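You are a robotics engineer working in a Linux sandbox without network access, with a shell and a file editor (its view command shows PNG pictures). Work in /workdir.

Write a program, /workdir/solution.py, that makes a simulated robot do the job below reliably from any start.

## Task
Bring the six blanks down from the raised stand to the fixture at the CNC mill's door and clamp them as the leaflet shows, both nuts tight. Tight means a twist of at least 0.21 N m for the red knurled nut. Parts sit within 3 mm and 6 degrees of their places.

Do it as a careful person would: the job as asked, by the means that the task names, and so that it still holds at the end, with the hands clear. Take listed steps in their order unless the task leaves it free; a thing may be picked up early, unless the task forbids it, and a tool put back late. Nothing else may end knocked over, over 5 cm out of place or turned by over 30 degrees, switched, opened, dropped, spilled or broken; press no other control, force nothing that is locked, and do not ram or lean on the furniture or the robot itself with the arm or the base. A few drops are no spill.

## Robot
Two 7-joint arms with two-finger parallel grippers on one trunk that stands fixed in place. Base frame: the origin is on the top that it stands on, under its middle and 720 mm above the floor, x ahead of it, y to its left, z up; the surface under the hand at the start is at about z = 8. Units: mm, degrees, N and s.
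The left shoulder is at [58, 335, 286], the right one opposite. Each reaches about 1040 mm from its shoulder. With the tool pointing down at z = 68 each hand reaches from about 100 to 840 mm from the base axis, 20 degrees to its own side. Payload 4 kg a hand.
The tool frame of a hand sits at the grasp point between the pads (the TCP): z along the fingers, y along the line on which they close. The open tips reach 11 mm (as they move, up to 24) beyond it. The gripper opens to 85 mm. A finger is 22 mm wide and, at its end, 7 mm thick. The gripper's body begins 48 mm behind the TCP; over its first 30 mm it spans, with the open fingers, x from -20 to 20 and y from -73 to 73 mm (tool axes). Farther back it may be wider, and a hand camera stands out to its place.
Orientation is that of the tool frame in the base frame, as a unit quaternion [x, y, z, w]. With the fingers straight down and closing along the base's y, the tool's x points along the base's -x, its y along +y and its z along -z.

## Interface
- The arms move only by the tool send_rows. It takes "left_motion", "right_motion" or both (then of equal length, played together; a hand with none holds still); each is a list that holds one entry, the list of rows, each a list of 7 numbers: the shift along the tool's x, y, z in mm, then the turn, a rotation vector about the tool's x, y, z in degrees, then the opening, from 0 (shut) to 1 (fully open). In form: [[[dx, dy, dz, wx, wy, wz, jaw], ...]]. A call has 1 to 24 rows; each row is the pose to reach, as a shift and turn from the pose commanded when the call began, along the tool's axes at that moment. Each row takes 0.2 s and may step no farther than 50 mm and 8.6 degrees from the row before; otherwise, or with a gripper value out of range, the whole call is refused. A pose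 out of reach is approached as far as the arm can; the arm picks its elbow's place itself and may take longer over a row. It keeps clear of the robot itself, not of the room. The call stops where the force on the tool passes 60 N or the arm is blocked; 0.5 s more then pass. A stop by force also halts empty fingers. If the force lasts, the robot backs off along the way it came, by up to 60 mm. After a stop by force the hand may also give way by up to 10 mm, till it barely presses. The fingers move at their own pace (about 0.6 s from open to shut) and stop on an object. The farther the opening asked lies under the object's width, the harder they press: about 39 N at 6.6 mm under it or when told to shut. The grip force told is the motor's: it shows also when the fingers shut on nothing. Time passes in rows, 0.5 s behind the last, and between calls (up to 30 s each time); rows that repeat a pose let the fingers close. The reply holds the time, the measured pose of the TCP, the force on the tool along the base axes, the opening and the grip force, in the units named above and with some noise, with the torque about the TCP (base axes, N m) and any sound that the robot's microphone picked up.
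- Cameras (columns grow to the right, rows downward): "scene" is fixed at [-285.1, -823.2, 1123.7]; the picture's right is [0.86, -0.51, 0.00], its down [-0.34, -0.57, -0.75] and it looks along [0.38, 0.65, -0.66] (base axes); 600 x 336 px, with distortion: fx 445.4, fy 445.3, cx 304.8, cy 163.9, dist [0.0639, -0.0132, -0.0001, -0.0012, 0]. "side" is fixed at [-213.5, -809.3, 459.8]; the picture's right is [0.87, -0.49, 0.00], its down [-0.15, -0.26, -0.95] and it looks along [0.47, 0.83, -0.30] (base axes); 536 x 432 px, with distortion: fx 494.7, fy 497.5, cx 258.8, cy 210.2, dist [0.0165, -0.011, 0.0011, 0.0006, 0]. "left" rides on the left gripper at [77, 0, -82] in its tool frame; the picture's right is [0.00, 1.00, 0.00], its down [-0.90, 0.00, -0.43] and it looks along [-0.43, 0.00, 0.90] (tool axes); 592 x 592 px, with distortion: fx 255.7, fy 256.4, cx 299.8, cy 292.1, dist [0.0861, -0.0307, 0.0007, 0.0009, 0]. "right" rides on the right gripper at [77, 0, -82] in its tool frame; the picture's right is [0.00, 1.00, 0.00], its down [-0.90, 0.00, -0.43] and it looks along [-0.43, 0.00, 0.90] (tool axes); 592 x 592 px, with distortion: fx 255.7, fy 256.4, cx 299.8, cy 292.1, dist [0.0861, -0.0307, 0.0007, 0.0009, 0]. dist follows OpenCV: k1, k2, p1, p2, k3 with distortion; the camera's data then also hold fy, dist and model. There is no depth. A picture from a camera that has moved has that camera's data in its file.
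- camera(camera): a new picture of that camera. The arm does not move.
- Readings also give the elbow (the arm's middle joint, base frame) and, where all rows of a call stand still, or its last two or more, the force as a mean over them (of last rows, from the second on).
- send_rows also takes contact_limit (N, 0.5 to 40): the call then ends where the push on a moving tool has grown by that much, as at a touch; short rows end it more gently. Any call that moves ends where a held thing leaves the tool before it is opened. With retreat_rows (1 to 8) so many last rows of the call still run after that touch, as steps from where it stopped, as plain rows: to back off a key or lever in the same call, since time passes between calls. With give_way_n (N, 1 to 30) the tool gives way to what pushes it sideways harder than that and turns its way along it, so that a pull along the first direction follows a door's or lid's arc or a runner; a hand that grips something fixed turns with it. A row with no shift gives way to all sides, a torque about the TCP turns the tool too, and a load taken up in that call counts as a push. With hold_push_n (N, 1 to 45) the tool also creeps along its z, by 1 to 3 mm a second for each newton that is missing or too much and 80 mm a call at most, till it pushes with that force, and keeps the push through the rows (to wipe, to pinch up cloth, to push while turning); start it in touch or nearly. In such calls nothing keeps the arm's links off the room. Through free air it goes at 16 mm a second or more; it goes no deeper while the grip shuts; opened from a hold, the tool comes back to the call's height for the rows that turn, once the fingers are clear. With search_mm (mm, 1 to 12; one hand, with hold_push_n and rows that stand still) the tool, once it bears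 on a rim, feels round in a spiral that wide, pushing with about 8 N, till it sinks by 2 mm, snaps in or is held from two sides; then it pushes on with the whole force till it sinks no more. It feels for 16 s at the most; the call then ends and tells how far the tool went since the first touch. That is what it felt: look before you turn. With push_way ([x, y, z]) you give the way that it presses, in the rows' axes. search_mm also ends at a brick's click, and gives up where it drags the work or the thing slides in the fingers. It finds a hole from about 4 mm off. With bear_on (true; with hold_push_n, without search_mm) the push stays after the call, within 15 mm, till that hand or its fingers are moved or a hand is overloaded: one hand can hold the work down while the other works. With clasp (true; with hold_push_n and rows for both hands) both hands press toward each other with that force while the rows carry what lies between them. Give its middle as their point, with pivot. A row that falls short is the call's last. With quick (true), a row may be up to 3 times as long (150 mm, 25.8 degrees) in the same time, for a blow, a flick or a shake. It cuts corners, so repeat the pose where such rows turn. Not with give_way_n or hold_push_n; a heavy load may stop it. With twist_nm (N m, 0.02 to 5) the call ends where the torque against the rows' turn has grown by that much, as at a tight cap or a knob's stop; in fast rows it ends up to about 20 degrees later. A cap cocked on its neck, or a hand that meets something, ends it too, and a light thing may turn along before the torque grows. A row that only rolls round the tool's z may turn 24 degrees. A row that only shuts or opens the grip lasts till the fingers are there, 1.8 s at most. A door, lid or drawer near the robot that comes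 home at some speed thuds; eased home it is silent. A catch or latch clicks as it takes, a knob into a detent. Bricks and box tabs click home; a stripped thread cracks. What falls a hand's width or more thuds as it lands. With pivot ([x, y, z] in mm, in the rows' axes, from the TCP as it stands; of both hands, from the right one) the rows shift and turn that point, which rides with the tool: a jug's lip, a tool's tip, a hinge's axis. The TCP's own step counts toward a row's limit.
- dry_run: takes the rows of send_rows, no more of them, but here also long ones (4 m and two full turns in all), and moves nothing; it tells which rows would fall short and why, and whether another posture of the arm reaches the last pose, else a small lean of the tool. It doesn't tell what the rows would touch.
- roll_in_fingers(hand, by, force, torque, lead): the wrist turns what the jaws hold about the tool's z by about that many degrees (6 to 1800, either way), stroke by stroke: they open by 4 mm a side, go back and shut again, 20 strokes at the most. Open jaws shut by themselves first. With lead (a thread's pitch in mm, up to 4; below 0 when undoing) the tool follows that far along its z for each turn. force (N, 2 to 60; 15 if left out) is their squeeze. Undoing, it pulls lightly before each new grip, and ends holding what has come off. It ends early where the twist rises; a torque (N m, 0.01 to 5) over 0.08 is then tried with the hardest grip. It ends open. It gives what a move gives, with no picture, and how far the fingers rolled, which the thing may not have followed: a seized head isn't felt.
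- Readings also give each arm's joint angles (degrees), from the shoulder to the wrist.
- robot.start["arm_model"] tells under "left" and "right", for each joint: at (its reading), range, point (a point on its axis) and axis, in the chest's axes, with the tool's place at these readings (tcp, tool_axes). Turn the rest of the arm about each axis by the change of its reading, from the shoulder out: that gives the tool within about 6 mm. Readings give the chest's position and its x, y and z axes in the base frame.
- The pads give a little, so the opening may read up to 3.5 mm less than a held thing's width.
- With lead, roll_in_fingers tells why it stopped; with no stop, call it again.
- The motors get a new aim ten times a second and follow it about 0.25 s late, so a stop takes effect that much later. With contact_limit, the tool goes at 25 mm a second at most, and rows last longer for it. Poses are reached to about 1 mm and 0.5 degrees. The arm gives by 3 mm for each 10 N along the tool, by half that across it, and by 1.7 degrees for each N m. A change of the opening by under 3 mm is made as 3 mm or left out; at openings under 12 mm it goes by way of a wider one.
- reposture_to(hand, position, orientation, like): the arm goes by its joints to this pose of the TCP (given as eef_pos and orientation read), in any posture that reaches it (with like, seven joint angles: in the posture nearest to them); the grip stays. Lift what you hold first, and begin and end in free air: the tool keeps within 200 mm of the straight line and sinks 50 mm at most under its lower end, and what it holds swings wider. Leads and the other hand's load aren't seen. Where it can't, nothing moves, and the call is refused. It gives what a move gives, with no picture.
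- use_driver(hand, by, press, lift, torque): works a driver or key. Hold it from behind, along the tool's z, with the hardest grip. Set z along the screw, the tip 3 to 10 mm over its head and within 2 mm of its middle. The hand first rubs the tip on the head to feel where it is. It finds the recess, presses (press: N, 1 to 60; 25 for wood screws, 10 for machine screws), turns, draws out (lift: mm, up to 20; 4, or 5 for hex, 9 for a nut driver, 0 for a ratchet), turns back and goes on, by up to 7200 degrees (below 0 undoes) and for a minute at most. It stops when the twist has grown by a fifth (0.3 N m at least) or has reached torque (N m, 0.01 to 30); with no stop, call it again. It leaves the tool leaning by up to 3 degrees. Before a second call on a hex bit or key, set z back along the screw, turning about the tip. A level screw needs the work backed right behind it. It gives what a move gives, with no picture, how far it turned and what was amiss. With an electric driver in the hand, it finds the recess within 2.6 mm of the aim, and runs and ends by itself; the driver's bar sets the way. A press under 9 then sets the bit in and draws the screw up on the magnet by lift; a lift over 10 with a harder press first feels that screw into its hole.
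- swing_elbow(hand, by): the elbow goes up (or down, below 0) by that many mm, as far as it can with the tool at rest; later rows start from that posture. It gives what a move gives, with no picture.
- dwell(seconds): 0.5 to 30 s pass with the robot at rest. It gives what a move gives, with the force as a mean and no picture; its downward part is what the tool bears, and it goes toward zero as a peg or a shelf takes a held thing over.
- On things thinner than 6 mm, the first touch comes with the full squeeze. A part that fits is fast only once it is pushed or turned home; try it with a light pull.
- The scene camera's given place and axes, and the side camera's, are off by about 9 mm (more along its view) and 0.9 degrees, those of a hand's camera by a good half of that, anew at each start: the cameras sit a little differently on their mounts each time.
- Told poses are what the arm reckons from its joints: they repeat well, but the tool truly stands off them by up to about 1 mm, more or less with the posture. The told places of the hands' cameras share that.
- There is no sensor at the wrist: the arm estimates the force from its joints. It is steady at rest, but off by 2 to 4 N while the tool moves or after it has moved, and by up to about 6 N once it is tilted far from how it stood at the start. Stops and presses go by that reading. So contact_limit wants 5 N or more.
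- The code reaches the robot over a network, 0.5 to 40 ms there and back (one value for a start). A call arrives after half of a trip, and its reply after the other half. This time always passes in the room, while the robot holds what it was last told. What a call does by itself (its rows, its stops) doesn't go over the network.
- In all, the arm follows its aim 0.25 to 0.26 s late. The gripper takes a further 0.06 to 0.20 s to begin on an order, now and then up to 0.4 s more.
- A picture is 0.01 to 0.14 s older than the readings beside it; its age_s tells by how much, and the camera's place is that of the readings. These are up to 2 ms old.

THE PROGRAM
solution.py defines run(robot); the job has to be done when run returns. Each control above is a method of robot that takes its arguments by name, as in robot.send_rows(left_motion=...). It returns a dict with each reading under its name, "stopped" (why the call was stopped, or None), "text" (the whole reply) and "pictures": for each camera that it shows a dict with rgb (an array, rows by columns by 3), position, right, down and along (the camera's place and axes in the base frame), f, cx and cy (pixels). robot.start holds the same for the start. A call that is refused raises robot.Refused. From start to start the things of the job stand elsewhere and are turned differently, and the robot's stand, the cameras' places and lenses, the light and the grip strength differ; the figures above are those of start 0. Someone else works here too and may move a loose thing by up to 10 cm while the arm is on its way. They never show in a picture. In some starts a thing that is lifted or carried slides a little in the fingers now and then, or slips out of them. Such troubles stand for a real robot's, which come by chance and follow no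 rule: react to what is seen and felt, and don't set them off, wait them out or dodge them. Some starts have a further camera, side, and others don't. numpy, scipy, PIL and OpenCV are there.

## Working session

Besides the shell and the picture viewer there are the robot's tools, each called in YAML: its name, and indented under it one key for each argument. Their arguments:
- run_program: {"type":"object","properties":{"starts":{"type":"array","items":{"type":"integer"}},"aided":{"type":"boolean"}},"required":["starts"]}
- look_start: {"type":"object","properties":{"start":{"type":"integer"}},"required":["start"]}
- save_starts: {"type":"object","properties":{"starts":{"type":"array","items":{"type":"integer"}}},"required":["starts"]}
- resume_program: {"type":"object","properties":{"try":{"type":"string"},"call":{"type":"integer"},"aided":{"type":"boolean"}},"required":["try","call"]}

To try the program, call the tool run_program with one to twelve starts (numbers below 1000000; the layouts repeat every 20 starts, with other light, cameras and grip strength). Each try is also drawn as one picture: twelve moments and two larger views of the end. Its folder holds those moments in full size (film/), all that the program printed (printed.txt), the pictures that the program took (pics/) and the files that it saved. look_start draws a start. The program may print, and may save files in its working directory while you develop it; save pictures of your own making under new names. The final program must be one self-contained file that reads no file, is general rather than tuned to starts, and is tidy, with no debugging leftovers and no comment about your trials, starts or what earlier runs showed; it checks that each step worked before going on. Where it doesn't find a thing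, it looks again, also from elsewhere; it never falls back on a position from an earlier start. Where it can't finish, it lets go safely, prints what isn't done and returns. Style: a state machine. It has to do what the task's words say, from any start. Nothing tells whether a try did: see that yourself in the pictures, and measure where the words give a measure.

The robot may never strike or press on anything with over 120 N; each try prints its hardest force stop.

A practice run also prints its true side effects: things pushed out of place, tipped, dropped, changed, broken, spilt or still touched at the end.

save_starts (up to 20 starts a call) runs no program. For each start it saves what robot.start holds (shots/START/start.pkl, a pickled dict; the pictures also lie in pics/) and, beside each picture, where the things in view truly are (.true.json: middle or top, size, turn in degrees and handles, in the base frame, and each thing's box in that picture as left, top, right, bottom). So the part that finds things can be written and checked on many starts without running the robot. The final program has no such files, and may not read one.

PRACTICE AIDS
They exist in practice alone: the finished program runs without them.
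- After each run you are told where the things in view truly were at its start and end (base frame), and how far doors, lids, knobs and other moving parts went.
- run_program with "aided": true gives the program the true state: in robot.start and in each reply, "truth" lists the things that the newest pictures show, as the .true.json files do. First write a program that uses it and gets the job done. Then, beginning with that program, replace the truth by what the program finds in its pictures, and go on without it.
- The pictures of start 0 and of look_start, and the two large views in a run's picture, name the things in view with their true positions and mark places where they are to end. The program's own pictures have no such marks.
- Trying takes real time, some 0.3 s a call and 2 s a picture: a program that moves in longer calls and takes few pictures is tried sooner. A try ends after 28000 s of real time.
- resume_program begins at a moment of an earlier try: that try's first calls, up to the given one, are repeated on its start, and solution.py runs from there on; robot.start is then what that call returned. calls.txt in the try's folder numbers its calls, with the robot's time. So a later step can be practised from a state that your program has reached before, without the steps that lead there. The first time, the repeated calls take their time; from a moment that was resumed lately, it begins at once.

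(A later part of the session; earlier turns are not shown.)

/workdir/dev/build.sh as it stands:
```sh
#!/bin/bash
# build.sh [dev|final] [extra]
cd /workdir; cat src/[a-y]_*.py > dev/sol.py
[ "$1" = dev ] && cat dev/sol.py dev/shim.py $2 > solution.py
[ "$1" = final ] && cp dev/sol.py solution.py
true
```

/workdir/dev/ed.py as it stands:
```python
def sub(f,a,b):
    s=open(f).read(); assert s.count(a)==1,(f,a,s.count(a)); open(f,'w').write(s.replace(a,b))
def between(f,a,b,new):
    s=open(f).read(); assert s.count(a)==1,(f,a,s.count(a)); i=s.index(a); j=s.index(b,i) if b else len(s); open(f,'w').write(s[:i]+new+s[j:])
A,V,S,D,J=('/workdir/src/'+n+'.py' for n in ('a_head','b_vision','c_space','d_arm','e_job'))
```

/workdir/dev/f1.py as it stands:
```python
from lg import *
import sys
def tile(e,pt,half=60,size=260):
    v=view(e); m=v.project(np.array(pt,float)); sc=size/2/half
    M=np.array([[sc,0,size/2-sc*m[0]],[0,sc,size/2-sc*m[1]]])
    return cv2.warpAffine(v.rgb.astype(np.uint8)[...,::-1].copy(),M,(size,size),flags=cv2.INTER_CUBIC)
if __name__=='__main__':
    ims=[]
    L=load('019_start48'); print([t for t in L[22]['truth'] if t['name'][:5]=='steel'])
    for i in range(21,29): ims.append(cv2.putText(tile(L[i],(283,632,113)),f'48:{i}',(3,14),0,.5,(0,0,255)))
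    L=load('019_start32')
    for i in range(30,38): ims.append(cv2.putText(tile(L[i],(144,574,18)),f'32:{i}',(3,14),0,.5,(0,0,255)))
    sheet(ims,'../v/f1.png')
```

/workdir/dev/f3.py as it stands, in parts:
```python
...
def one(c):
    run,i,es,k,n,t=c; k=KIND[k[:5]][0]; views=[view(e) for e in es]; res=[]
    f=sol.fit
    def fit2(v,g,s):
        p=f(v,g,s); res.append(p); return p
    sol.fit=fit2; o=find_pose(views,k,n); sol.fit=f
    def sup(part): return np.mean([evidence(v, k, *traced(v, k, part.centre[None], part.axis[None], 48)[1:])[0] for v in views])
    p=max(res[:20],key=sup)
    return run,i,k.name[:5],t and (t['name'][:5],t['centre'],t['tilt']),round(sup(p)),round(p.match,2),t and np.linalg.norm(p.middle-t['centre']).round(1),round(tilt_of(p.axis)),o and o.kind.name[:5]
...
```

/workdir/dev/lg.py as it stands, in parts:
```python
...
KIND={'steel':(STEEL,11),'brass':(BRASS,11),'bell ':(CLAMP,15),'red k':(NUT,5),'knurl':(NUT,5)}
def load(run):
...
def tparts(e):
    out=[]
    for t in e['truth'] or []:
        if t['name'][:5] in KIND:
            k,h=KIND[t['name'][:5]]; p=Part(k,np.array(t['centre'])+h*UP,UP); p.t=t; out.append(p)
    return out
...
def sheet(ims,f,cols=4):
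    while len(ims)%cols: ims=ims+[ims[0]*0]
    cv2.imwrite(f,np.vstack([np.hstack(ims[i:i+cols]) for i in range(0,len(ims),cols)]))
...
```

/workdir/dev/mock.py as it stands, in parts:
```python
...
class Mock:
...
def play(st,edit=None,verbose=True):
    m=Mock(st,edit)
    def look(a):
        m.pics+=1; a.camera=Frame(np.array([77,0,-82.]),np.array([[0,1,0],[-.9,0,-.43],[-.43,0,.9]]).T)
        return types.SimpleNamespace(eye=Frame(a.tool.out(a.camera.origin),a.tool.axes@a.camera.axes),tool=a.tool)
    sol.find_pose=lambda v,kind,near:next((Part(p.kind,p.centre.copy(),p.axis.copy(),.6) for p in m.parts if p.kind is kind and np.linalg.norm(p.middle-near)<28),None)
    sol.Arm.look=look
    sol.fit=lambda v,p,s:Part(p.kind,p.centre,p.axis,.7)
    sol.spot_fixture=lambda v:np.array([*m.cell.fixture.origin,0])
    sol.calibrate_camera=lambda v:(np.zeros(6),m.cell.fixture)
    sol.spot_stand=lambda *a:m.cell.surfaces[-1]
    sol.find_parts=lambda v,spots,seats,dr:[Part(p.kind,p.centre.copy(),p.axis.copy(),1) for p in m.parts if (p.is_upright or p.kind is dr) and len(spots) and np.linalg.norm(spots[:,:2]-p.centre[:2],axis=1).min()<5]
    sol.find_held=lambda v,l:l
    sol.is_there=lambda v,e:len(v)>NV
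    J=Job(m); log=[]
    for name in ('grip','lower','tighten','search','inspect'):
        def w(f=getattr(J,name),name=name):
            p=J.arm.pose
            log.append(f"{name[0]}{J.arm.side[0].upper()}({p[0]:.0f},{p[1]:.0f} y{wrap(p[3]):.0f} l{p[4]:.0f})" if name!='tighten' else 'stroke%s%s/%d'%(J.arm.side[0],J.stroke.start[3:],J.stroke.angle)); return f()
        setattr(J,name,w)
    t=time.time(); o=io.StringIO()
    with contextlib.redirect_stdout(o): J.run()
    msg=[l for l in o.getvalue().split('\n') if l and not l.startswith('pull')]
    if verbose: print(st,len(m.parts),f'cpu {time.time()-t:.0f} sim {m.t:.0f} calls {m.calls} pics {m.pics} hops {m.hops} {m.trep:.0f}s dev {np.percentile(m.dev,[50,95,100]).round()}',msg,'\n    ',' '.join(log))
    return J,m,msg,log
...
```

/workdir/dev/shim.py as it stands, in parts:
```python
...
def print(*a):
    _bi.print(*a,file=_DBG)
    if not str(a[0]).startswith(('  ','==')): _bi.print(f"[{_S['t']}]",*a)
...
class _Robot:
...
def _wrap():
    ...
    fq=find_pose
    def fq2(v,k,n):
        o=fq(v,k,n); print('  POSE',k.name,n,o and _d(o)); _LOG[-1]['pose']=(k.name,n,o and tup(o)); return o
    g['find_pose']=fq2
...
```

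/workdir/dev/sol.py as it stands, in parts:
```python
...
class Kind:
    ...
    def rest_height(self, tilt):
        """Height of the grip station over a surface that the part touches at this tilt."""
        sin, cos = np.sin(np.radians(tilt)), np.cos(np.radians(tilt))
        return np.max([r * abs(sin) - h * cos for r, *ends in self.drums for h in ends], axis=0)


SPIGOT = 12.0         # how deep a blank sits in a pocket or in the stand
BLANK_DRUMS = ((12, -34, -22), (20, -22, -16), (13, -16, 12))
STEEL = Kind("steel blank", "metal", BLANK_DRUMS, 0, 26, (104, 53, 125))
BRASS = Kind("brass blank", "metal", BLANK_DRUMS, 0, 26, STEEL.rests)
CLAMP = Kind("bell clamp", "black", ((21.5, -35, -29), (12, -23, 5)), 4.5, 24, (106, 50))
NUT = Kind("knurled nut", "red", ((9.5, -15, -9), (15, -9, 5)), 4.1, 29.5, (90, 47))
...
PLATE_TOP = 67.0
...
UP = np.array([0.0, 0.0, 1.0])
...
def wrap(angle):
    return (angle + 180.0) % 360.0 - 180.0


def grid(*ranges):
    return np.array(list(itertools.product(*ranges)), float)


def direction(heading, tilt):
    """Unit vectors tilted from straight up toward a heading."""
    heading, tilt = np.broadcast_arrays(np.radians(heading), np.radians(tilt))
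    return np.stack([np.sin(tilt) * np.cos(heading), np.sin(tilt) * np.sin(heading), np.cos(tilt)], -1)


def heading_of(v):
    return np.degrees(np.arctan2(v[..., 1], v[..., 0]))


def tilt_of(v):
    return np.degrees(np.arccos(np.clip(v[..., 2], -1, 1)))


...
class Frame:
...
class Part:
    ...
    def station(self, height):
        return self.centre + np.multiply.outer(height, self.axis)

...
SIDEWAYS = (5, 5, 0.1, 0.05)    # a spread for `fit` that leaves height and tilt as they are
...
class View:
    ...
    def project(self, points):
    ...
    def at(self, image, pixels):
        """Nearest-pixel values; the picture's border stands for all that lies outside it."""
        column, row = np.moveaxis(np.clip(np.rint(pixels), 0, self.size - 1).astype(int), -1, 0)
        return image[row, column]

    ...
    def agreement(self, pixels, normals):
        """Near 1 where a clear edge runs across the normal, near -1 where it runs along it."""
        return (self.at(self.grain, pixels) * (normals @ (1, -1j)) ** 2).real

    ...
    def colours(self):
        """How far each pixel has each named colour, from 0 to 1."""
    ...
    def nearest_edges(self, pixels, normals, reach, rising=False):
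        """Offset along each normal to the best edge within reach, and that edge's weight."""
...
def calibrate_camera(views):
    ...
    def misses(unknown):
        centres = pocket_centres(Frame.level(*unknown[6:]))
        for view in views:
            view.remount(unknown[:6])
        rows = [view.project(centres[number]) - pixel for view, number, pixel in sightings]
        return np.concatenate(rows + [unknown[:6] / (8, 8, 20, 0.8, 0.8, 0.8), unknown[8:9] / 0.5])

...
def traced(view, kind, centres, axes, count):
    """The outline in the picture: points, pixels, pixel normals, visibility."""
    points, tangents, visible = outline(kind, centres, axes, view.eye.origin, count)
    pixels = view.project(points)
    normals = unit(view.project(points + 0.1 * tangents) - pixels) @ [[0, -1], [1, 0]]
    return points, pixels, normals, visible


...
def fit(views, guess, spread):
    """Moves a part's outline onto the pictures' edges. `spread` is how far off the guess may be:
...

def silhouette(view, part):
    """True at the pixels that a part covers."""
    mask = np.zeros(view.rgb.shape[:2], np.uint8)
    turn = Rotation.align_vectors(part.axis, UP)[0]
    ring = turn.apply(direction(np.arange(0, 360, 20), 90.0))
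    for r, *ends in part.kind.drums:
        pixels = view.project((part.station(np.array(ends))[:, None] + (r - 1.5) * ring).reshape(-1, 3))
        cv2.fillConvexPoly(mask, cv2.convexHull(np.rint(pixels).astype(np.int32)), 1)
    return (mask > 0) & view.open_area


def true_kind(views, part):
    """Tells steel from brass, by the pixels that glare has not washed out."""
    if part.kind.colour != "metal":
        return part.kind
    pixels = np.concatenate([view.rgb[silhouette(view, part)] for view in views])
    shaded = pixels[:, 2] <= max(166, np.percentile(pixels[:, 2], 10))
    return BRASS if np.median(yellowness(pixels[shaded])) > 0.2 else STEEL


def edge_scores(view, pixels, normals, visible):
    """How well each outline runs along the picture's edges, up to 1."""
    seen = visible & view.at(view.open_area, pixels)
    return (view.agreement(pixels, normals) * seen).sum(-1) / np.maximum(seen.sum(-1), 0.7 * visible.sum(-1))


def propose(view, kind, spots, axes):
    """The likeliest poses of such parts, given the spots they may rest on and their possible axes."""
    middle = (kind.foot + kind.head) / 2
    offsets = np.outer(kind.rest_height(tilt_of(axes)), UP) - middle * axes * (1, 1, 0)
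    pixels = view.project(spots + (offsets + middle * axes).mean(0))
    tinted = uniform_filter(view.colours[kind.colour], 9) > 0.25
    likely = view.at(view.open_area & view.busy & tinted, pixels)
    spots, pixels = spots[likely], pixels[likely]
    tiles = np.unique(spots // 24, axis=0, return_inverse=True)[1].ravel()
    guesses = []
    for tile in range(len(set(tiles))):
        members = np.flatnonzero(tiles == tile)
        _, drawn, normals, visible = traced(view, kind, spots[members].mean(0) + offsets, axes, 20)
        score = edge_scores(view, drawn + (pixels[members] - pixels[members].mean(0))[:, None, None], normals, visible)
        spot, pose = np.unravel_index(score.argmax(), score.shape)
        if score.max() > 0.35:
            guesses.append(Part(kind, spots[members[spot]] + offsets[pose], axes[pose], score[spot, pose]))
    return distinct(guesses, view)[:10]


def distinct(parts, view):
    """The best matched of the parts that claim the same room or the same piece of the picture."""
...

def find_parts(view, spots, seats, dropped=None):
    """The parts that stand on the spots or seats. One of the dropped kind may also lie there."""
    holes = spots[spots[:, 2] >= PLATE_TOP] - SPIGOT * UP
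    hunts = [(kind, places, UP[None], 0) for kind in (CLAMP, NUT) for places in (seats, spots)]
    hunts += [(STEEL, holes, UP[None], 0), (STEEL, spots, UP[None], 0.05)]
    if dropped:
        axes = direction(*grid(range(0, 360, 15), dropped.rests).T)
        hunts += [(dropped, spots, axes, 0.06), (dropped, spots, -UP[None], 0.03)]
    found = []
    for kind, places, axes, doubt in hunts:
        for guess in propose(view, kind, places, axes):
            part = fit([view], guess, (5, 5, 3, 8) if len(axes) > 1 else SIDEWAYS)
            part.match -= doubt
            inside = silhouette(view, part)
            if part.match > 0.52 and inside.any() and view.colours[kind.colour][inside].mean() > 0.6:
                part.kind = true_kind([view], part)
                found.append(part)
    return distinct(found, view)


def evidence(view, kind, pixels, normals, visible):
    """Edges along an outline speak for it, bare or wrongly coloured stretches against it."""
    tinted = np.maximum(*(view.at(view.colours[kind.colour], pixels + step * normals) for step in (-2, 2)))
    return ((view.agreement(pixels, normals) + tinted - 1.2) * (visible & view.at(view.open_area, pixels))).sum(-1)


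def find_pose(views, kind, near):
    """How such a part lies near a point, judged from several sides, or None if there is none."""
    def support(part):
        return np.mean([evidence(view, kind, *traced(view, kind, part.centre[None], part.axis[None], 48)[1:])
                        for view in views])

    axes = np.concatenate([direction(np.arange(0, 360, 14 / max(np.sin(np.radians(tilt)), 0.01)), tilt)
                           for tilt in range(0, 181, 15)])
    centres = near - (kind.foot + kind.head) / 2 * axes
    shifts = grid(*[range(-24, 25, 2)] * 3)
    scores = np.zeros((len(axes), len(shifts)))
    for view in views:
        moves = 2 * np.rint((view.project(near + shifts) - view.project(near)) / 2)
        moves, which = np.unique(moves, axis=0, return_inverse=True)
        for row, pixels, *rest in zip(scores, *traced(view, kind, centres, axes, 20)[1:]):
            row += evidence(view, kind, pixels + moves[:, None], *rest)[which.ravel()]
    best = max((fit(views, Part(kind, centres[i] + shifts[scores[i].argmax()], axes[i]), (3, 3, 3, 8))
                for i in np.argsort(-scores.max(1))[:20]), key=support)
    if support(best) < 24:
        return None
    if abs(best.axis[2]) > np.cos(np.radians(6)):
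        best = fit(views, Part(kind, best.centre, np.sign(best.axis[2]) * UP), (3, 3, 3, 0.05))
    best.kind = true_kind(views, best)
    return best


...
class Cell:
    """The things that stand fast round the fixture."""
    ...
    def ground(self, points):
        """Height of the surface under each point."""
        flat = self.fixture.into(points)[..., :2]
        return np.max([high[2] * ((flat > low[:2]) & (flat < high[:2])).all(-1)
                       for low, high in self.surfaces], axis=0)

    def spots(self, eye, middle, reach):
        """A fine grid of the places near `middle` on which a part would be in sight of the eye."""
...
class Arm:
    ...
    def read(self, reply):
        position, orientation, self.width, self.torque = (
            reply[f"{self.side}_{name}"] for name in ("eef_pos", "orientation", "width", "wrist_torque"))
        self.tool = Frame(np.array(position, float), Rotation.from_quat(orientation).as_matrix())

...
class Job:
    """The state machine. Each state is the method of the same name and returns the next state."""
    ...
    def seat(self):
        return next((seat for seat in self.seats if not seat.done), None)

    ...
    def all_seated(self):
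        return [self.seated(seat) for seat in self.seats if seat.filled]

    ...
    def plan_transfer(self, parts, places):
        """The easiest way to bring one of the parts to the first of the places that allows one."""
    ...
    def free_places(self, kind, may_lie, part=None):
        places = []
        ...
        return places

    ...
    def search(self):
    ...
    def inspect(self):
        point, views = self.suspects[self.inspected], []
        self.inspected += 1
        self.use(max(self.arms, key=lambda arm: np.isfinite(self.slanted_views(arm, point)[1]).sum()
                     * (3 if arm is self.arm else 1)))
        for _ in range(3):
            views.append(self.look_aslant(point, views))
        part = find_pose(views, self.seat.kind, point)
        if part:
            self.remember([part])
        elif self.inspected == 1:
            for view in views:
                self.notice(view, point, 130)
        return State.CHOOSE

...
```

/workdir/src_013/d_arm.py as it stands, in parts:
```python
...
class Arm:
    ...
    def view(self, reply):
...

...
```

```bash
cd /workdir/dev && python3 - <<'EOF'
from ed import *
sub(V,'''    """Edges along an outline speak for it, bare or wrongly coloured stretches against it."""
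    tinted = np.maximum(*(view.at(view.colours[kind.colour], pixels + step * normals) for step in (-2, 2)))
''','''    """Edges along an outline speak for it, bare or wrongly coloured stretches against it. Metal
    may mirror the blue stand."""
    colour = view.colours[kind.colour] + view.colours["blue"] * (kind.colour == "metal")
    tinted = np.maximum(*(view.at(colour, pixels + step * normals) for step in (-2, 2)))
''')
sub(V,'''def silhouette(view, part):''','''def silhouette(view, part, margin=-1.5):''')
sub(V,'''        pixels = view.project((part.station(np.array(ends))[:, None] + (r - 1.5) * ring).reshape(-1, 3))
        cv2.fillConvexPoly(mask, cv2.convexHull(np.rint(pixels).astype(np.int32)), 1)''','''        pixels = view.project(part.station(np.array(ends))[:, None] + (r + margin) * ring)
        cv2.fillConvexPoly(mask, cv2.convexHull(np.rint(pixels).reshape(-1, 2).astype(np.int32)), 1)''')
sub(V,'''def find_pose(views, kind, near):
    """How such a part lies near a point, judged from several sides, or None if there is none."""''','''def find_pose(views, kind, near, others):
    """How such a part lies near a point among others, judged from several sides, or None."""''')
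sub(V,'''    for view in views:
        moves = 2''','''    for view in views:
        for other in others:
            view.open_area &= ~silhouette(view, other, 1.5)
        moves = 2''')
sub(J,"find_pose(views, self.seat.kind, point)","find_pose(views, self.seat.kind, point, self.loose + self.all_seated())")
sub('shim.py',"def fq2(v,k,n):\n        o=fq(v,k,n);","def fq2(v,k,n,ot):\n        o=fq(v,k,n,ot);")
sub('mock.py',"lambda v,kind,near:","lambda v,kind,near,o:"); sub('smoke.py',"lambda v,kind,near:","lambda v,kind,near,o:")
sub('f3.py',"o=find_pose(views,k,n);","o=find_pose(views,k,n,[p for p in tparts(es[-1]) if p.t['tilt']<3 and (t is None or p.t['centre']!=t['centre'])]);")
EOF
cd .. && bash dev/build.sh && cd dev && export OMP_NUM_THREADS=1 OPENBLAS_NUM_THREADS=1; time python3 f3.py
```

```text
62
neg [8, 9, 9, 10, 11, 11, 15, 17, 17, 18, 27, 39]
upright [(59, 0.6), (80, 1.6), (91, 2.0), (93, 1.0), (93, 1.2), (95, 0.9), (95, 1.2), (95, 1.2)] 2.0
016_start26 14 steel ('steel', [296.0, 586.0, 118.0], 104) 35 0.38 1.7 103 steel
016_start28 14 steel ('steel', [223.0, 583.0, 118.0], 104) 37 0.67 2.4 103 steel
016_start28 23 steel None 39 0.35 None 121 steel
016_start28 32 brass ('brass', [280.0, 626.0, 118.0], 103) 69 0.56 2.2 102 brass
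016_start28 37 brass ('brass', [280.0, 626.0, 118.0], 103) 60 0.47 2.5 102 brass
016_start28 42 brass ('brass', [224.0, 31.0, 18.0], 104) 76 0.63 1.4 103 brass
016_start33 16 steel ('steel', [207.0, 660.0, 118.0], 104) 36 0.72 1.2 103 steel
016_start33 23 steel None 27 0.31 None 116 steel
016_start33 42 brass ('brass', [208.0, 618.0, 113.0], 91) 72 0.4 2.2 91 brass
019_start48 24 steel ('steel', [283.0, 632.0, 113.0], 91) 55 0.4 1.5 90 steel
019_start48 107 steel ('steel', [283.0, 632.0, 113.0], 91) 62 0.62 1.6 90 steel
real	3m46.324s
user	7m23.965s
sys	0m0.645s
```

```bash
cd /workdir/dev && cat d8.py | cut -c1-240; cat > f4.py <<'EOF'
from mock import *
# lying blank on the stand, near its own hole, with k blanks already gone
rng=np.random.default_rng(1); tot=0; ok=0
for st in (8,0):
  m=Mock(st); J=Job(m); J.cell=m.cell
  for a in J.arms: a.fixture=m.cell.fixture
  B=[p for p in m.parts if p.kind.colour=='metal']; O=[p for p in m.parts if p not in B]
  for b in B:
    rest=[p for p in B if p is not b and (p.kind is BRASS)]
    r=''
    for h in range(0,360,30):
        ax=direction(h,91); c=np.array([*b.centre[:2],113])+19*ax
        p=Part(b.kind,c,ax,1); J.loose=[p]+rest+O
        for i,s in enumerate(J.seats): s.filled=s.done=i<(2 if b.kind is STEEL else 3)
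        P=J.plan_transfer([p],[J.seat]+J.free_places(b.kind,True,p))
        r+='.' if P is None else P.arm.side[0].upper() if P.place is J.seat else ('u' if P.place.tilt==0 else 'l')
    print(st,b.kind.name,b.centre.round(),r,flush=True)
EOF
time python3 f4.py
```

```text
from mock import *
def case(st,kind,c,h,t,z0=0):
    def edit(m):
        p=next(p for p in m.parts if p.kind is kind); p.centre=np.array([*c,z0+kind.rest_height(t)]); p.axis=direction(h,t)
    print('CASE',st,kind.name,c,h,t); play(st,edit); sys.stdout.flush()
C=[(14,BRASS,(285,879),100,104),(16,STEEL,(260,472),60,104,67),(16,BRASS,(300,644),-75,104,100),(18,NUT,(340,167),0,180),(0,BRASS,(198,707),200,104),(18,BRASS,(365,500),0,104),(3,CLAMP,(300,100),20,180),(4,STEEL,(280,0),20,180)]
for i in sys.argv[1:]: case(*C[int(i)])
8 steel blank [204. 693. 122.] luLLLLLLuuuu
8 steel blank [204. 557. 122.] luuLLLLllRLu
8 steel blank [276. 625. 122.] lluLLLLuuLll
8 brass blank [204. 625. 122.] luLLLLLulRLl
8 brass blank [276. 693. 122.] lluLLLLLlull
8 brass blank [276. 557. 122.] lluLLLLlRRll
0 steel blank [204. 593. 122.] lluLLLLllRll
0 steel blank [204. 457. 122.] lluLuLlllRRl
0 steel blank [276. 525. 122.] lllLuuuluRll
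0 brass blank [204. 525. 122.] lLLLLLLllRLl
0 brass blank [276. 593. 122.] llLLLLLLRLll
0 brass blank [276. 457. 122.] llLLLLllRLll
real	0m24.104s
user	0m45.115s
sys	0m1.895s
```

```bash
cd /workdir/dev && cat > f5.py <<'EOF'
from f1 import *
ims=[]
for run,pt in (('016_start26',(51,797,18)),('016_start32',(196,356,81)),('016_start25',(359,516,23)),('016_start25',(485,795,18)),('016_start24',(214,421,22))):
    L=load(run); n=0; row=[]
    for i,e in enumerate(L):
        if e['state'] in('SEARCH','INSPECT','RECOVER') and any(np.linalg.norm(np.array(t['centre'])-pt)<6 for t in e['truth']):
            v=view(e); px=v.project(np.array(pt,float))
            if v.at(v.open_area,px) and len(row)<6:
                f=[round(x[3],2) for x in e.get('found',[]) if np.linalg.norm(P(x).middle-pt)<30]
                row.append(cv2.putText(tile(e,pt,50,190),f"{run[-2:]}:{i} {e['state'][0]} {np.linalg.norm(v.eye.origin-pt):.0f} {f}",(3,14),0,.45,(0,0,255)))
    ims+=row+[np.zeros((190,190,3),np.uint8)]*(6-len(row))
sheet(ims,'../v/f5.png',6)
EOF
python3 f5.py
```

```text
(no output)
```

View /workdir/v/f5.png

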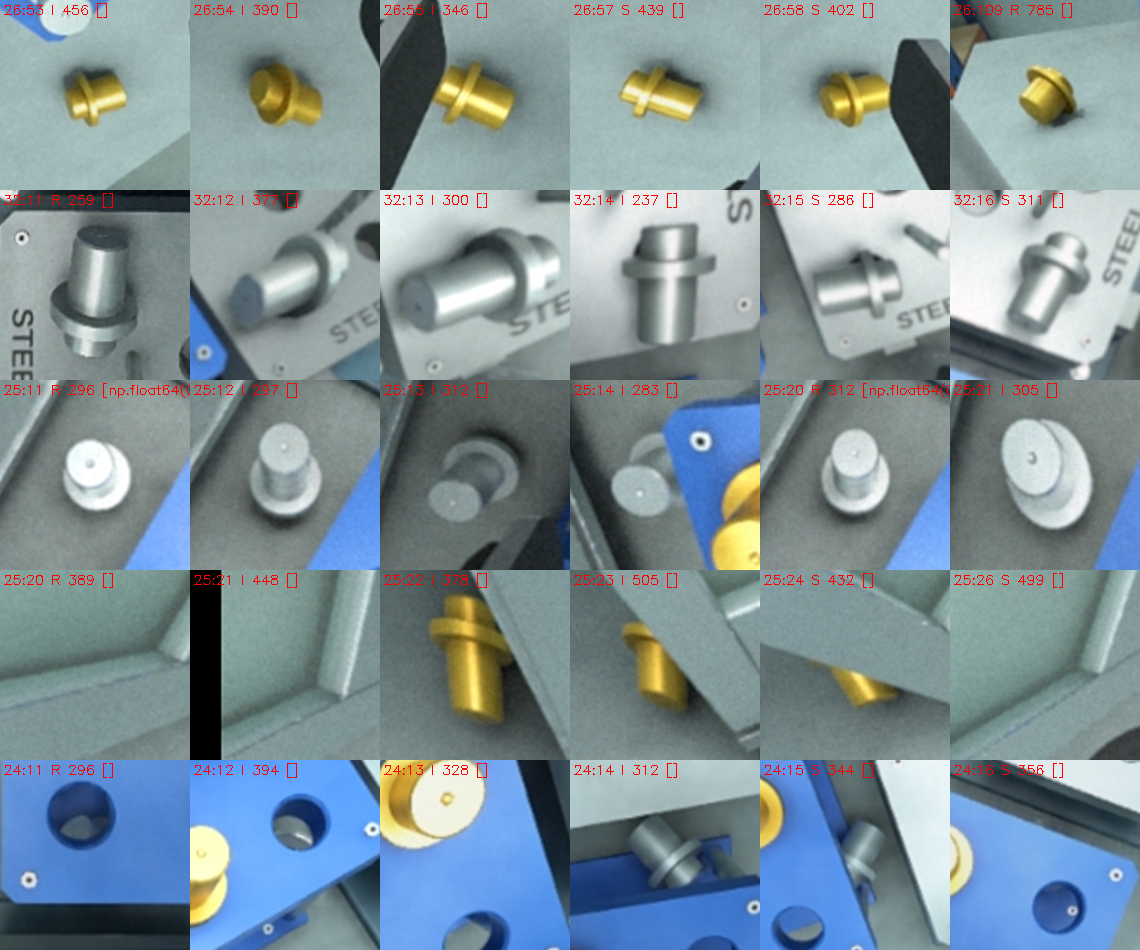

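```bash
cd /workdir/dev && cat > f6.py <<'EOF'
# recall of find_parts for lying blanks
from lg import *
import sol, sys, os, re
from multiprocessing import Pool
def cases():
    out=[]
    for d in sorted(glob.glob('../runs/01[369]_*')+glob.glob('../runs/02*')):
        if not os.path.exists(d+'/log.pkl'): continue
        run=d.split('/')[-1]; L=load(run); n={}
        stand=eval(re.search(r'STAND (.*)',open(d+'/debug.txt').read()).group(1))
        for i,e in enumerate(L):
            if 'found' not in e or e['state'] not in('SEARCH','RECOVER','INSPECT') or not e['truth']: continue
            for t in e['truth']:
                if t['name'][:5] in('steel','brass') and t['tilt']>8 and n.get(tuple(np.round(np.array(t['centre'])/10)),0)<4:
                    v=view(e); c=np.array(t['centre']); cell=Cell(Frame(*e['C'][1:]),[]); cell.surfaces.append(stand)
                    ring=c+24*direction(np.arange(0,360,45),90)
                    if not v.at(v.open_area,v.project(ring)).all() or np.abs(c-v.eye.origin)[:2].max()>300 or c[0]>380: continue
                    ray=(c+.6*(ring-c))[:,None]+np.linspace(0,.5,30)[:,None]*(v.eye.origin-c)
                    if (ray[...,2]<cell.ground(ray)).any(): continue
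                    k=tuple(np.round(c/10)); n[k]=n.get(k,0)+1; out.append((run,i,e,cell,t))
    return out
def one(c):
    run,i,e,cell,t=c; v=view(e); k=KIND[t['name'][:5]][0]; res=[]; f=sol.fit; c=np.array(t['centre'])
    def fit2(v,g,s):
        p=f(v,g,s); res.append((g,p)); return p
    sol.fit=fit2; t0=time.process_time()
    sp=cell.spots(v.eye.origin,v.eye.origin,330) if e['state']=='SEARCH' else cell.spots(v.eye.origin,c,140)
    o=find_parts(v,sp,sp[:1],k); sol.fit=f
    nr=[(round(float(g.match),2),round(float(p.match),2)) for g,p in res if np.linalg.norm(p.middle-c)<20]
    hit=[round(float(p.match),2) for p in o if p.kind is k and np.linalg.norm(p.middle-c)<20]
    fp=[round(float(p.match),2) for p in o if p.kind is k and all(np.linalg.norm(p.middle-x['centre'])>22 for x in e['truth'])]
    return run,i,e['state'][0],t['name'][:5],t['centre'],t['tilt'],hit,nr,fp,round(time.process_time()-t0)
if __name__=='__main__':
    C=cases(); print(len(C))
    with Pool(2) as P_: R=P_.map(one,C,1)
    for th in (.5,.55,.6): print(th,'recall',np.mean([any(m>th for m in r[6]) for r in R]).round(2),'fp',np.mean([sum(m>th for m in r[8]) for r in R]).round(2))
    for r in R:
        if not any(m>.6 for m in r[6]): print(*r)
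EOF
export OMP_NUM_THREADS=1 OPENBLAS_NUM_THREADS=1; time python3 f6.py
```

```text
74
0.5 recall 0.46 fp 0.81
0.55 recall 0.45 fp 0.39
0.6 recall 0.36 fp 0.15
013_start34 17 R steel [257.0, 403.0, 85.0] 50 [] [(0.42, 0.36), (0.4, 0.34), (0.55, 0.48), (0.43, 0.39)] [] 5
013_start34 19 R steel [257.0, 403.0, 85.0] 50 [] [(0.43, 0.32), (0.4, 0.24), (0.57, 0.41), (0.42, 0.33)] [] 6
013_start36 15 R steel [263.0, 448.0, 85.0] 104 [] [] [] 4
013_start36 18 S steel [263.0, 448.0, 85.0] 104 [] [] [] 23
013_start36 24 S steel [251.0, 413.0, 82.0] 12 [0.58] [(0.53, 0.58), (0.54, 0.47), (0.46, 0.44)] [0.57] 23
013_start36 26 S steel [251.0, 413.0, 82.0] 12 [0.56] [(0.56, 0.56), (0.57, 0.43), (0.49, 0.4)] [0.65, 0.61, 0.55, 0.53, 0.53, 0.52] 21
013_start36 26 S steel [260.0, 472.0, 85.0] 104 [] [] [0.65, 0.61, 0.55, 0.53, 0.53, 0.52] 23
013_start36 27 S steel [260.0, 472.0, 85.0] 104 [] [] [0.77, 0.56, 0.53] 20
013_start36 29 S steel [251.0, 413.0, 82.0] 12 [0.58] [(0.62, 0.58), (0.61, 0.47), (0.43, 0.32), (0.62, 0.57)] [0.72, 0.52] 24
013_start37 16 R steel [255.0, 420.0, 81.0] 93 [] [] [] 6
013_start37 27 S steel [255.0, 420.0, 81.0] 93 [] [] [0.6, 0.55] 22
013_start37 28 S steel [255.0, 420.0, 81.0] 93 [] [(0.4, 0.43), (0.39, 0.3), (0.35, 0.35)] [0.71, 0.58] 20
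013_start37 30 S steel [255.0, 420.0, 81.0] 93 [] [(0.39, 0.38), (0.36, 0.3)] [0.65, 0.58, 0.54, 0.53] 18
013_start37 33 S steel [154.0, 95.0, 22.0] 53 [0.58] [(0.45, 0.35), (0.46, 0.58)] [0.52] 18
013_start37 36 S steel [154.0, 95.0, 22.0] 53 [] [(0.36, 0.41)] [0.54] 17
013_start38 26 S brass [379.0, 512.0, 18.0] 104 [] [] [] 18
013_start38 27 S brass [379.0, 512.0, 18.0] 104 [] [(0.45, 0.5)] [] 19
013_start40 15 R steel [248.0, 320.0, 82.0] 13 [0.58] [(0.46, 0.58), (0.54, 0.58), (0.46, 0.5)] [] 6
013_start40 25 R brass [198.0, 707.0, 18.0] 104 [] [(0.5, 0.29), (0.5, 0.43), (0.5, 0.3)] [] 7
013_start40 26 S brass [198.0, 707.0, 18.0] 104 [] [(0.41, 0.26), (0.5, 0.52), (0.36, 0.3)] [] 18
013_start40 27 S brass [198.0, 707.0, 18.0] 104 [] [(0.46, 0.41), (0.62, 0.51), (0.42, 0.48)] [] 19
013_start44 15 R steel [258.0, 316.0, 81.0] 93 [] [] [] 6
013_start44 16 S steel [258.0, 316.0, 81.0] 93 [] [] [] 22
013_start44 35 R steel [258.0, 316.0, 81.0] 93 [] [] [] 4
013_start44 67 R steel [258.0, 316.0, 81.0] 93 [] [] [0.53] 5
013_start47 25 R brass [278.0, 587.0, 114.0] 125 [0.54] [(0.55, 0.34), (0.54, 0.42), (0.64, 0.54), (0.56, 0.21)] [] 4
013_start47 30 S brass [278.0, 587.0, 114.0] 125 [] [(0.36, 0.32), (0.36, 0.32), (0.56, 0.42)] [] 21
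016_start26 16 S steel [296.0, 586.0, 118.0] 104 [] [] [0.64, 0.62, 0.58, 0.57] 17
016_start26 57 S brass [51.0, 797.0, 18.0] 104 [] [(0.52, 0.46)] [] 17
016_start28 15 S steel [223.0, 583.0, 118.0] 104 [0.59] [(0.45, 0.59)] [] 17
016_start28 17 S steel [223.0, 583.0, 118.0] 104 [] [] [0.63, 0.6, 0.59, 0.58] 18
016_start32 11 R steel [196.0, 356.0, 81.0] 93 [] [(0.47, 0.4), (0.4, 0.29), (0.46, 0.43), (0.42, 0.35)] [] 3
016_start32 14 I steel [196.0, 356.0, 81.0] 93 [] [] [] 5
016_start32 15 S steel [196.0, 356.0, 81.0] 93 [] [(0.44, 0.34)] [0.54] 24
016_start32 16 S steel [196.0, 356.0, 81.0] 93 [] [(0.38, 0.36), (0.41, 0.3)] [0.6] 20
016_start33 17 S steel [207.0, 660.0, 118.0] 104 [] [(0.42, 0.41), (0.38, 0.3)] [] 18
016_start33 18 S steel [207.0, 660.0, 118.0] 104 [] [] [0.57, 0.52] 18
016_start33 39 R steel [213.0, 666.0, 118.0] 104 [] [(0.47, 0.44)] [] 5
016_start33 39 R brass [208.0, 618.0, 113.0] 91 [] [(0.37, 0.32), (0.39, 0.32), (0.45, 0.28)] [] 4
019_start32 32 I steel [144.0, 574.0, 18.0] 104 [] [(0.37, 0.38), (0.37, 0.37)] [] 6
019_start32 33 S steel [144.0, 574.0, 18.0] 104 [] [] [] 17
019_start32 34 S steel [144.0, 574.0, 18.0] 104 [] [(0.36, 0.37)] [0.55, 0.55] 21
019_start32 84 S steel [144.0, 574.0, 18.0] 104 [] [] [] 16
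019_start48 21 R steel [283.0, 632.0, 113.0] 91 [] [(0.38, 0.4)] [] 4
019_start48 24 I steel [283.0, 632.0, 113.0] 91 [] [] [0.55] 4
019_start48 25 S steel [283.0, 632.0, 113.0] 91 [] [(0.44, 0.35)] [0.58, 0.56, 0.54, 0.54] 20
019_start48 26 S steel [283.0, 632.0, 113.0] 91 [] [] [0.58, 0.57] 18
real	8m35.072s
user	15m25.091s
sys	1m24.992s
```

```bash
cd /workdir/dev && cat > f7.py <<'EOF'
from lg import *
ims=[]
for run,idx,pt,k in (('019_start48',(22,23,24,25),(283,632,113),STEEL),('016_start26',(53,54,55,57),(51,797,18),BRASS),('016_start32',(12,13,14,15),(196,356,81),STEEL)):
    L=load(run); V=[view(L[i]) for i in idx]; p=find_pose(V[:3],k,np.array(pt,float),[])
    print(p and (p.middle,tilt_of(p.axis),p.match))
    for v in V:
        q=fit([v],p,(3,3,3,3)); h=direction(heading_of(q.axis)+90,90)
        *tr,vis=traced(v,k,q.centre[None],q.axis[None],48); px,nr=tr[1][vis],tr[2][vis]
        off,w=v.nearest_edges(px,nr,2); ag=v.agreement(px,nr)
        m=px.mean(0); half=np.abs(px-m).max()*1.2; size=290; sc=size/2/half
        M=np.array([[sc,0,size/2-sc*m[0]],[0,sc,size/2-sc*m[1]]])
        im=cv2.warpAffine(v.rgb.astype(np.uint8)[...,::-1].copy(),M,(size,size),flags=cv2.INTER_CUBIC)
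        for a,o,ww,g in zip(px,off,w,ag):
            col=(0,0,255) if ww<.15 else (255,0,255) if g<.1 else (0,165,255) if abs(o)>1 else (0,200,0)
            cv2.circle(im,tuple(np.rint(M@[*a,1]).astype(int).tolist()),2,col,-1)
        ims.append(cv2.putText(im,f'{q.match:.2f} ag{ag.mean():.2f}',(3,14),0,.5,(0,0,255)))
sheet(ims,'../v/f7.png',4)
EOF
python3 f7.py
```

```text
(array([282.85, 632.57, 114.36]), np.float64(90.7349142160044), np.float64(0.3414410043490839))
(array([ 51.18, 798.06,  19.5 ]), np.float64(104.05097063849298), np.float64(0.6970903030911817))
(array([196.24, 356.03,  82.24]), np.float64(92.01405140751069), np.float64(0.5449221727358542))
```

View /workdir/v/f7.png

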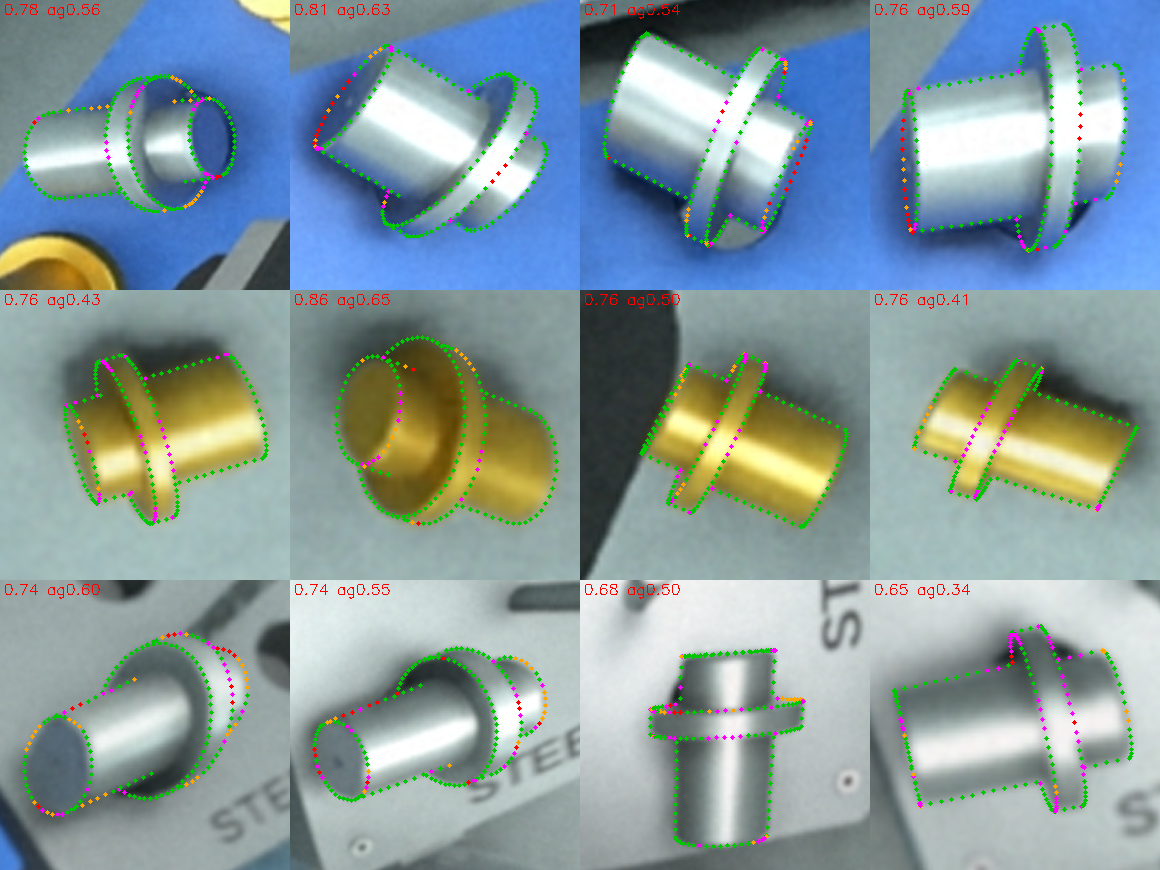

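```bash
cd /workdir/dev && python3 - <<'EOF'
from ed import *
sub(V,'''def true_kind(views, part):''','''def leave_out(view, parts):
    """Strikes known parts from a picture, so that their edges are not taken for another's."""
    for part in parts:
        view.open_area &= ~silhouette(view, part, 1.5)


def true_kind(views, part):''')
sub(V,'''        for other in others:
            view.open_area &= ~silhouette(view, other, 1.5)
''','''        leave_out(view, others)
''')
between(V,"def find_parts(","def evidence(",'''def hunt(view, kind, spots, axes, doubt=0.0):
    """The proposed parts that stand a closer fit. Less likely kinds of pose are given some doubt."""
    found = []
    for part in propose(view, kind, spots, axes):
        for spread in [SIDEWAYS] if len(axes) == 1 else [(5, 5, 3, 8)] * 2:
            part = fit([view], part, spread)
        part.match -= doubt
        inside = silhouette(view, part)
        if part.match > 0.52 and inside.any() and view.colours[kind.colour][inside].mean() > 0.6:
            part.kind = true_kind([view], part)
            found.append(part)
    return found


def find_parts(view, spots, seats, dropped=None):
    """The parts that stand on the spots or seats. One of the dropped kind may also lie there."""
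    holes, upright = spots[spots[:, 2] >= PLATE_TOP] - SPIGOT * UP, UP[None]
    found = hunt(view, STEEL, holes, upright) + hunt(view, STEEL, spots, upright, 0.05)
    for kind, places in itertools.product((CLAMP, NUT), (seats, spots)):
        found += hunt(view, kind, places, upright)
    if dropped:
        found += hunt(view, dropped, spots, -upright, 0.03)
        leave_out(view, [part for part in distinct(found, view) if part.match > 0.72])
        found += hunt(view, dropped, spots, direction(*grid(range(0, 360, 15), dropped.rests).T), 0.06)
    return distinct(found, view)


''')
sub(A,"(104, 53, 125)","(104, 90, 53, 125)")
sub(V,'''        if score.max() > 0.35:''','''        if score.max() > (0.35 if len(axes) == 1 else 0.28):''')
sub(V,'''    return distinct(guesses, view)[:10]''','''    return distinct(guesses, view)[:10 if len(axes) == 1 else 30]''')
EOF
cd .. && bash dev/build.sh && cd dev && export OMP_NUM_THREADS=1 OPENBLAS_NUM_THREADS=1; (time python3 f6.py) > f6.out 2>&1; cut -c1-170 f6.out
```

```text
Still running in the background as job /tmp/bash_jobs.1000/0b178cbb6510 (pid 7385).
```

```bash
cd /workdir/dev && cut -c1-150 f6.out
```

```text
74
0.5 recall 0.64 fp 1.88
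0.55 recall 0.61 fp 1.0
0.6 recall 0.53 fp 0.39
013_start34 17 R steel [257.0, 403.0, 85.0] 50 [] [(0.42, 0.36), (0.4, 0.34), (0.43, 0.39), (0.56, 0.54), (0.54, 0.49)] [0.54, 0.53] 8
013_start34 19 R steel [257.0, 403.0, 85.0] 50 [] [(0.43, 0.32), (0.4, 0.24), (0.42, 0.33), (0.57, 0.47), (0.47, 0.49)] [] 7
013_start36 15 R steel [263.0, 448.0, 85.0] 104 [] [(0.32, 0.41), (0.41, 0.3)] [] 5
013_start36 18 S steel [263.0, 448.0, 85.0] 104 [] [(0.35, 0.39), (0.39, 0.34)] [0.62, 0.54] 30
013_start36 24 S steel [251.0, 413.0, 82.0] 12 [0.58] [(0.53, 0.58), (0.54, 0.47), (0.46, 0.44), (0.33, 0.48), (0.48, 0.43)] [0.72, 0.57, 0.54, 0.53, 
013_start36 26 S steel [251.0, 413.0, 82.0] 12 [0.56] [(0.56, 0.56), (0.57, 0.43), (0.49, 0.4), (0.36, 0.49), (0.49, 0.38)] [0.63, 0.61, 0.6, 0.58, 0.
013_start36 27 S steel [260.0, 472.0, 85.0] 104 [] [] [0.77, 0.56, 0.55, 0.54, 0.54, 0.54] 24
013_start36 29 S steel [251.0, 413.0, 82.0] 12 [0.58] [(0.62, 0.58), (0.61, 0.47), (0.62, 0.57), (0.44, 0.38), (0.38, 0.37)] [0.68, 0.62, 0.56, 0.54] 
013_start37 16 R steel [255.0, 420.0, 81.0] 93 [] [(0.29, 0.39), (0.39, 0.39)] [] 7
013_start37 27 S steel [255.0, 420.0, 81.0] 93 [] [] [0.59, 0.58, 0.54, 0.54] 31
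013_start37 30 S steel [255.0, 420.0, 81.0] 93 [] [(0.39, 0.38), (0.36, 0.3), (0.42, 0.48), (0.48, 0.42)] [0.63, 0.63, 0.55] 27
013_start37 33 S steel [154.0, 95.0, 22.0] 53 [0.58] [(0.45, 0.35), (0.46, 0.58), (0.39, 0.54), (0.54, 0.46)] [] 26
013_start37 36 S steel [154.0, 95.0, 22.0] 53 [] [(0.36, 0.41), (0.37, 0.52), (0.52, 0.46)] [0.57, 0.54] 24
013_start38 26 S brass [379.0, 512.0, 18.0] 104 [0.54] [(0.49, 0.59), (0.59, 0.54)] [] 24
013_start38 27 S brass [379.0, 512.0, 18.0] 104 [] [(0.45, 0.56), (0.56, 0.48)] [] 22
013_start40 15 R steel [248.0, 320.0, 82.0] 13 [0.58] [(0.46, 0.58), (0.54, 0.58), (0.46, 0.5), (0.32, 0.41), (0.41, 0.38)] [] 7
013_start40 25 R brass [198.0, 707.0, 18.0] 104 [] [(0.5, 0.29), (0.5, 0.3), (0.5, 0.49), (0.49, 0.46)] [] 8
013_start40 26 S brass [198.0, 707.0, 18.0] 104 [0.53] [(0.41, 0.26), (0.36, 0.3), (0.5, 0.58), (0.58, 0.53)] [] 22
013_start40 27 S brass [198.0, 707.0, 18.0] 104 [] [(0.46, 0.41), (0.42, 0.48), (0.62, 0.57), (0.57, 0.51), (0.38, 0.47), (0.47, 0.39)] [] 28
013_start44 16 S steel [258.0, 316.0, 81.0] 93 [] [(0.31, 0.46), (0.46, 0.43)] [0.55] 26
013_start44 35 R steel [258.0, 316.0, 81.0] 93 [] [] [] 4
013_start44 67 R steel [258.0, 316.0, 81.0] 93 [] [(0.34, 0.48), (0.48, 0.45)] [] 6
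013_start47 30 S brass [278.0, 587.0, 114.0] 125 [] [(0.36, 0.32), (0.36, 0.32), (0.56, 0.48), (0.48, 0.4)] [] 23
016_start26 57 S brass [51.0, 797.0, 18.0] 104 [] [(0.52, 0.52), (0.52, 0.46)] [] 18
016_start28 17 S steel [223.0, 583.0, 118.0] 104 [0.57] [(0.42, 0.63), (0.63, 0.57)] [0.67, 0.67, 0.61, 0.61, 0.58, 0.57, 0.55] 18
016_start32 11 R steel [196.0, 356.0, 81.0] 93 [] [(0.47, 0.4), (0.4, 0.29), (0.42, 0.35), (0.46, 0.49), (0.49, 0.44)] [0.55] 3
016_start32 14 I steel [196.0, 356.0, 81.0] 93 [] [(0.37, 0.32), (0.32, 0.29)] [] 6
016_start32 15 S steel [196.0, 356.0, 81.0] 93 [] [(0.44, 0.34), (0.37, 0.51), (0.51, 0.43)] [0.72, 0.62, 0.59, 0.53] 26
016_start32 16 S steel [196.0, 356.0, 81.0] 93 [] [(0.38, 0.36), (0.41, 0.3), (0.42, 0.52), (0.52, 0.44)] [0.57] 24
016_start33 39 R steel [213.0, 666.0, 118.0] 104 [] [(0.47, 0.5), (0.5, 0.44)] [] 4
019_start32 32 I steel [144.0, 574.0, 18.0] 104 [] [(0.37, 0.38), (0.37, 0.37), (0.34, 0.43), (0.43, 0.37)] [] 7
019_start32 33 S steel [144.0, 574.0, 18.0] 104 [] [(0.3, 0.32), (0.32, 0.26)] [] 17
019_start32 34 S steel [144.0, 574.0, 18.0] 104 [] [(0.36, 0.37)] [0.68, 0.57, 0.57, 0.57, 0.55, 0.53] 22
019_start32 84 S steel [144.0, 574.0, 18.0] 104 [] [(0.31, 0.54), (0.54, 0.46), (0.29, 0.27), (0.27, 0.21)] [] 19
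019_start48 26 S steel [283.0, 632.0, 113.0] 91 [] [(0.38, 0.45), (0.45, 0.4)] [0.62, 0.59, 0.58, 0.58, 0.56, 0.53, 0.53, 0.53, 0.52] 19

real	10m24.449s
user	18m53.949s
sys	1m32.483s
```

```bash
cd /workdir/dev && cat > f8.py <<'EOF'
from lg import *
for run,idx,pt,k,z in (('019_start48',(22,23,24,25,26,21),(283,632,113),STEEL,100),('016_start26',(53,54,55,57,58),(51,797,18),BRASS,0),('016_start32',(12,13,14,15,16,11),(196,356,81),STEEL,67)):
    L=load(run); V=[view(L[i]) for i in idx]; p=find_pose(V[:3],k,np.array(pt,float),[])
    axes=direction(*grid(range(0,360,15),k.rests).T); mid=(k.foot+k.head)/2
    off=np.outer(k.rest_height(tilt_of(axes)),UP)-mid*axes*(1,1,0)
    spots=grid(range(-12,12,2),range(-12,12,2),[0])+(pt[0]+.7,pt[1]-.6,z)
    for v,i in zip(V,idx):
        px=v.project(spots+(off+mid*axes).mean(0)); _,dr,nr,vis=traced(v,k,spots.mean(0)+off,axes,20)
        P_=dr+(px-px.mean(0))[:,None,None]; ag=v.agreement(P_,nr); seen=vis&v.at(v.open_area,P_)
        good=axes@p.axis>np.cos(np.radians(16)); o=''
        for name,s in (('mean',edge_scores(v,P_,nr,vis)),('clip',(np.maximum(ag,0)*seen).sum(-1)/vis.sum(-1)),('sum',((ag-.15)*seen).sum(-1))):
            b=s.max(0); r=np.argsort(-b); o+=f' | {name} rank {np.flatnonzero(good[r])[0]} {b[good].max():.2f}/{b.max():.2f} t{tilt_of(axes[r[0]]):.0f} dh{wrap(heading_of(axes[r[0]])-heading_of(p.axis)):.0f}'
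        tint=uniform_filter(v.colours['metal'],9)>.25
        print(run[-2:],i,o,v.at(v.busy,px).mean().round(1),v.at(tint,px).mean().round(1))
EOF
python3 f8.py
```

```text
48 22  | mean rank 0 0.50/0.50 t90 dh-2 | clip rank 0 0.51/0.51 t90 dh-2 | sum rank 0 24.86/24.86 t90 dh-2 1.0 1.0
48 23  | mean rank 0 0.54/0.54 t90 dh-2 | clip rank 0 0.58/0.58 t90 dh-2 | sum rank 0 27.48/27.48 t90 dh-2 1.0 0.9
48 24  | mean rank 0 0.50/0.50 t90 dh-2 | clip rank 0 0.54/0.54 t90 dh-2 | sum rank 0 25.26/25.26 t90 dh-2 1.0 1.0
48 25  | mean rank 0 0.48/0.48 t90 dh-2 | clip rank 0 0.54/0.54 t90 dh-2 | sum rank 0 22.76/22.76 t90 dh-2 1.0 0.9
48 26  | mean rank 2 0.36/0.38 t53 dh28 | clip rank 1 0.45/0.49 t53 dh28 | sum rank 1 13.72/14.77 t53 dh28 1.0 1.0
48 21  | mean rank 0 0.39/0.39 t90 dh-2 | clip rank 0 0.47/0.47 t90 dh-2 | sum rank 0 13.78/13.78 t90 dh-2 1.0 1.0
26 53  | mean rank 3 0.39/0.43 t53 dh43 | clip rank 3 0.47/0.51 t53 dh43 | sum rank 1 17.70/18.04 t53 dh43 1.0 1.0
26 54  | mean rank 0 0.63/0.63 t104 dh-2 | clip rank 0 0.66/0.66 t104 dh-2 | sum rank 0 33.29/33.29 t104 dh-2 1.0 1.0
26 55  | mean rank 0 0.44/0.44 t104 dh-2 | clip rank 4 0.38/0.43 t104 dh88 | sum rank 0 15.91/15.91 t104 dh-2 1.0 1.0
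26 57  | mean rank 12 0.36/0.54 t53 dh118 | clip rank 15 0.45/0.58 t53 dh118 | sum rank 13 13.67/23.40 t53 dh118 1.0 1.0
26 58  | mean rank 1 0.51/0.56 t53 dh58 | clip rank 3 0.50/0.56 t53 dh58 | sum rank 1 23.35/24.88 t53 dh58 1.0 1.0
32 12  | mean rank 0 0.57/0.57 t90 dh7 | clip rank 0 0.60/0.60 t90 dh7 | sum rank 0 27.00/27.00 t90 dh7 1.0 1.0
32 13  | mean rank 1 0.50/0.51 t53 dh-23 | clip rank 0 0.54/0.54 t90 dh-8 | sum rank 0 23.12/23.12 t90 dh-8 1.0 1.0
32 14  | mean rank 13 0.24/0.35 t53 dh-8 | clip rank 13 0.36/0.47 t104 dh-98 | sum rank 13 6.12/13.27 t53 dh-8 1.0 1.0
32 15  | mean rank 19 0.25/0.38 t53 dh-23 | clip rank 7 0.39/0.46 t53 dh-23 | sum rank 16 7.50/14.21 t53 dh-23 1.0 1.0
32 16  | mean rank 1 0.41/0.44 t53 dh-8 | clip rank 1 0.47/0.51 t53 dh-8 | sum rank 0 17.89/17.89 t90 dh7 1.0 1.0
32 11  | mean rank 2 0.44/0.46 t53 dh-8 | clip rank 0 0.42/0.42 t90 dh7 | sum rank 0 17.77/17.77 t90 dh7 1.0 1.0
```

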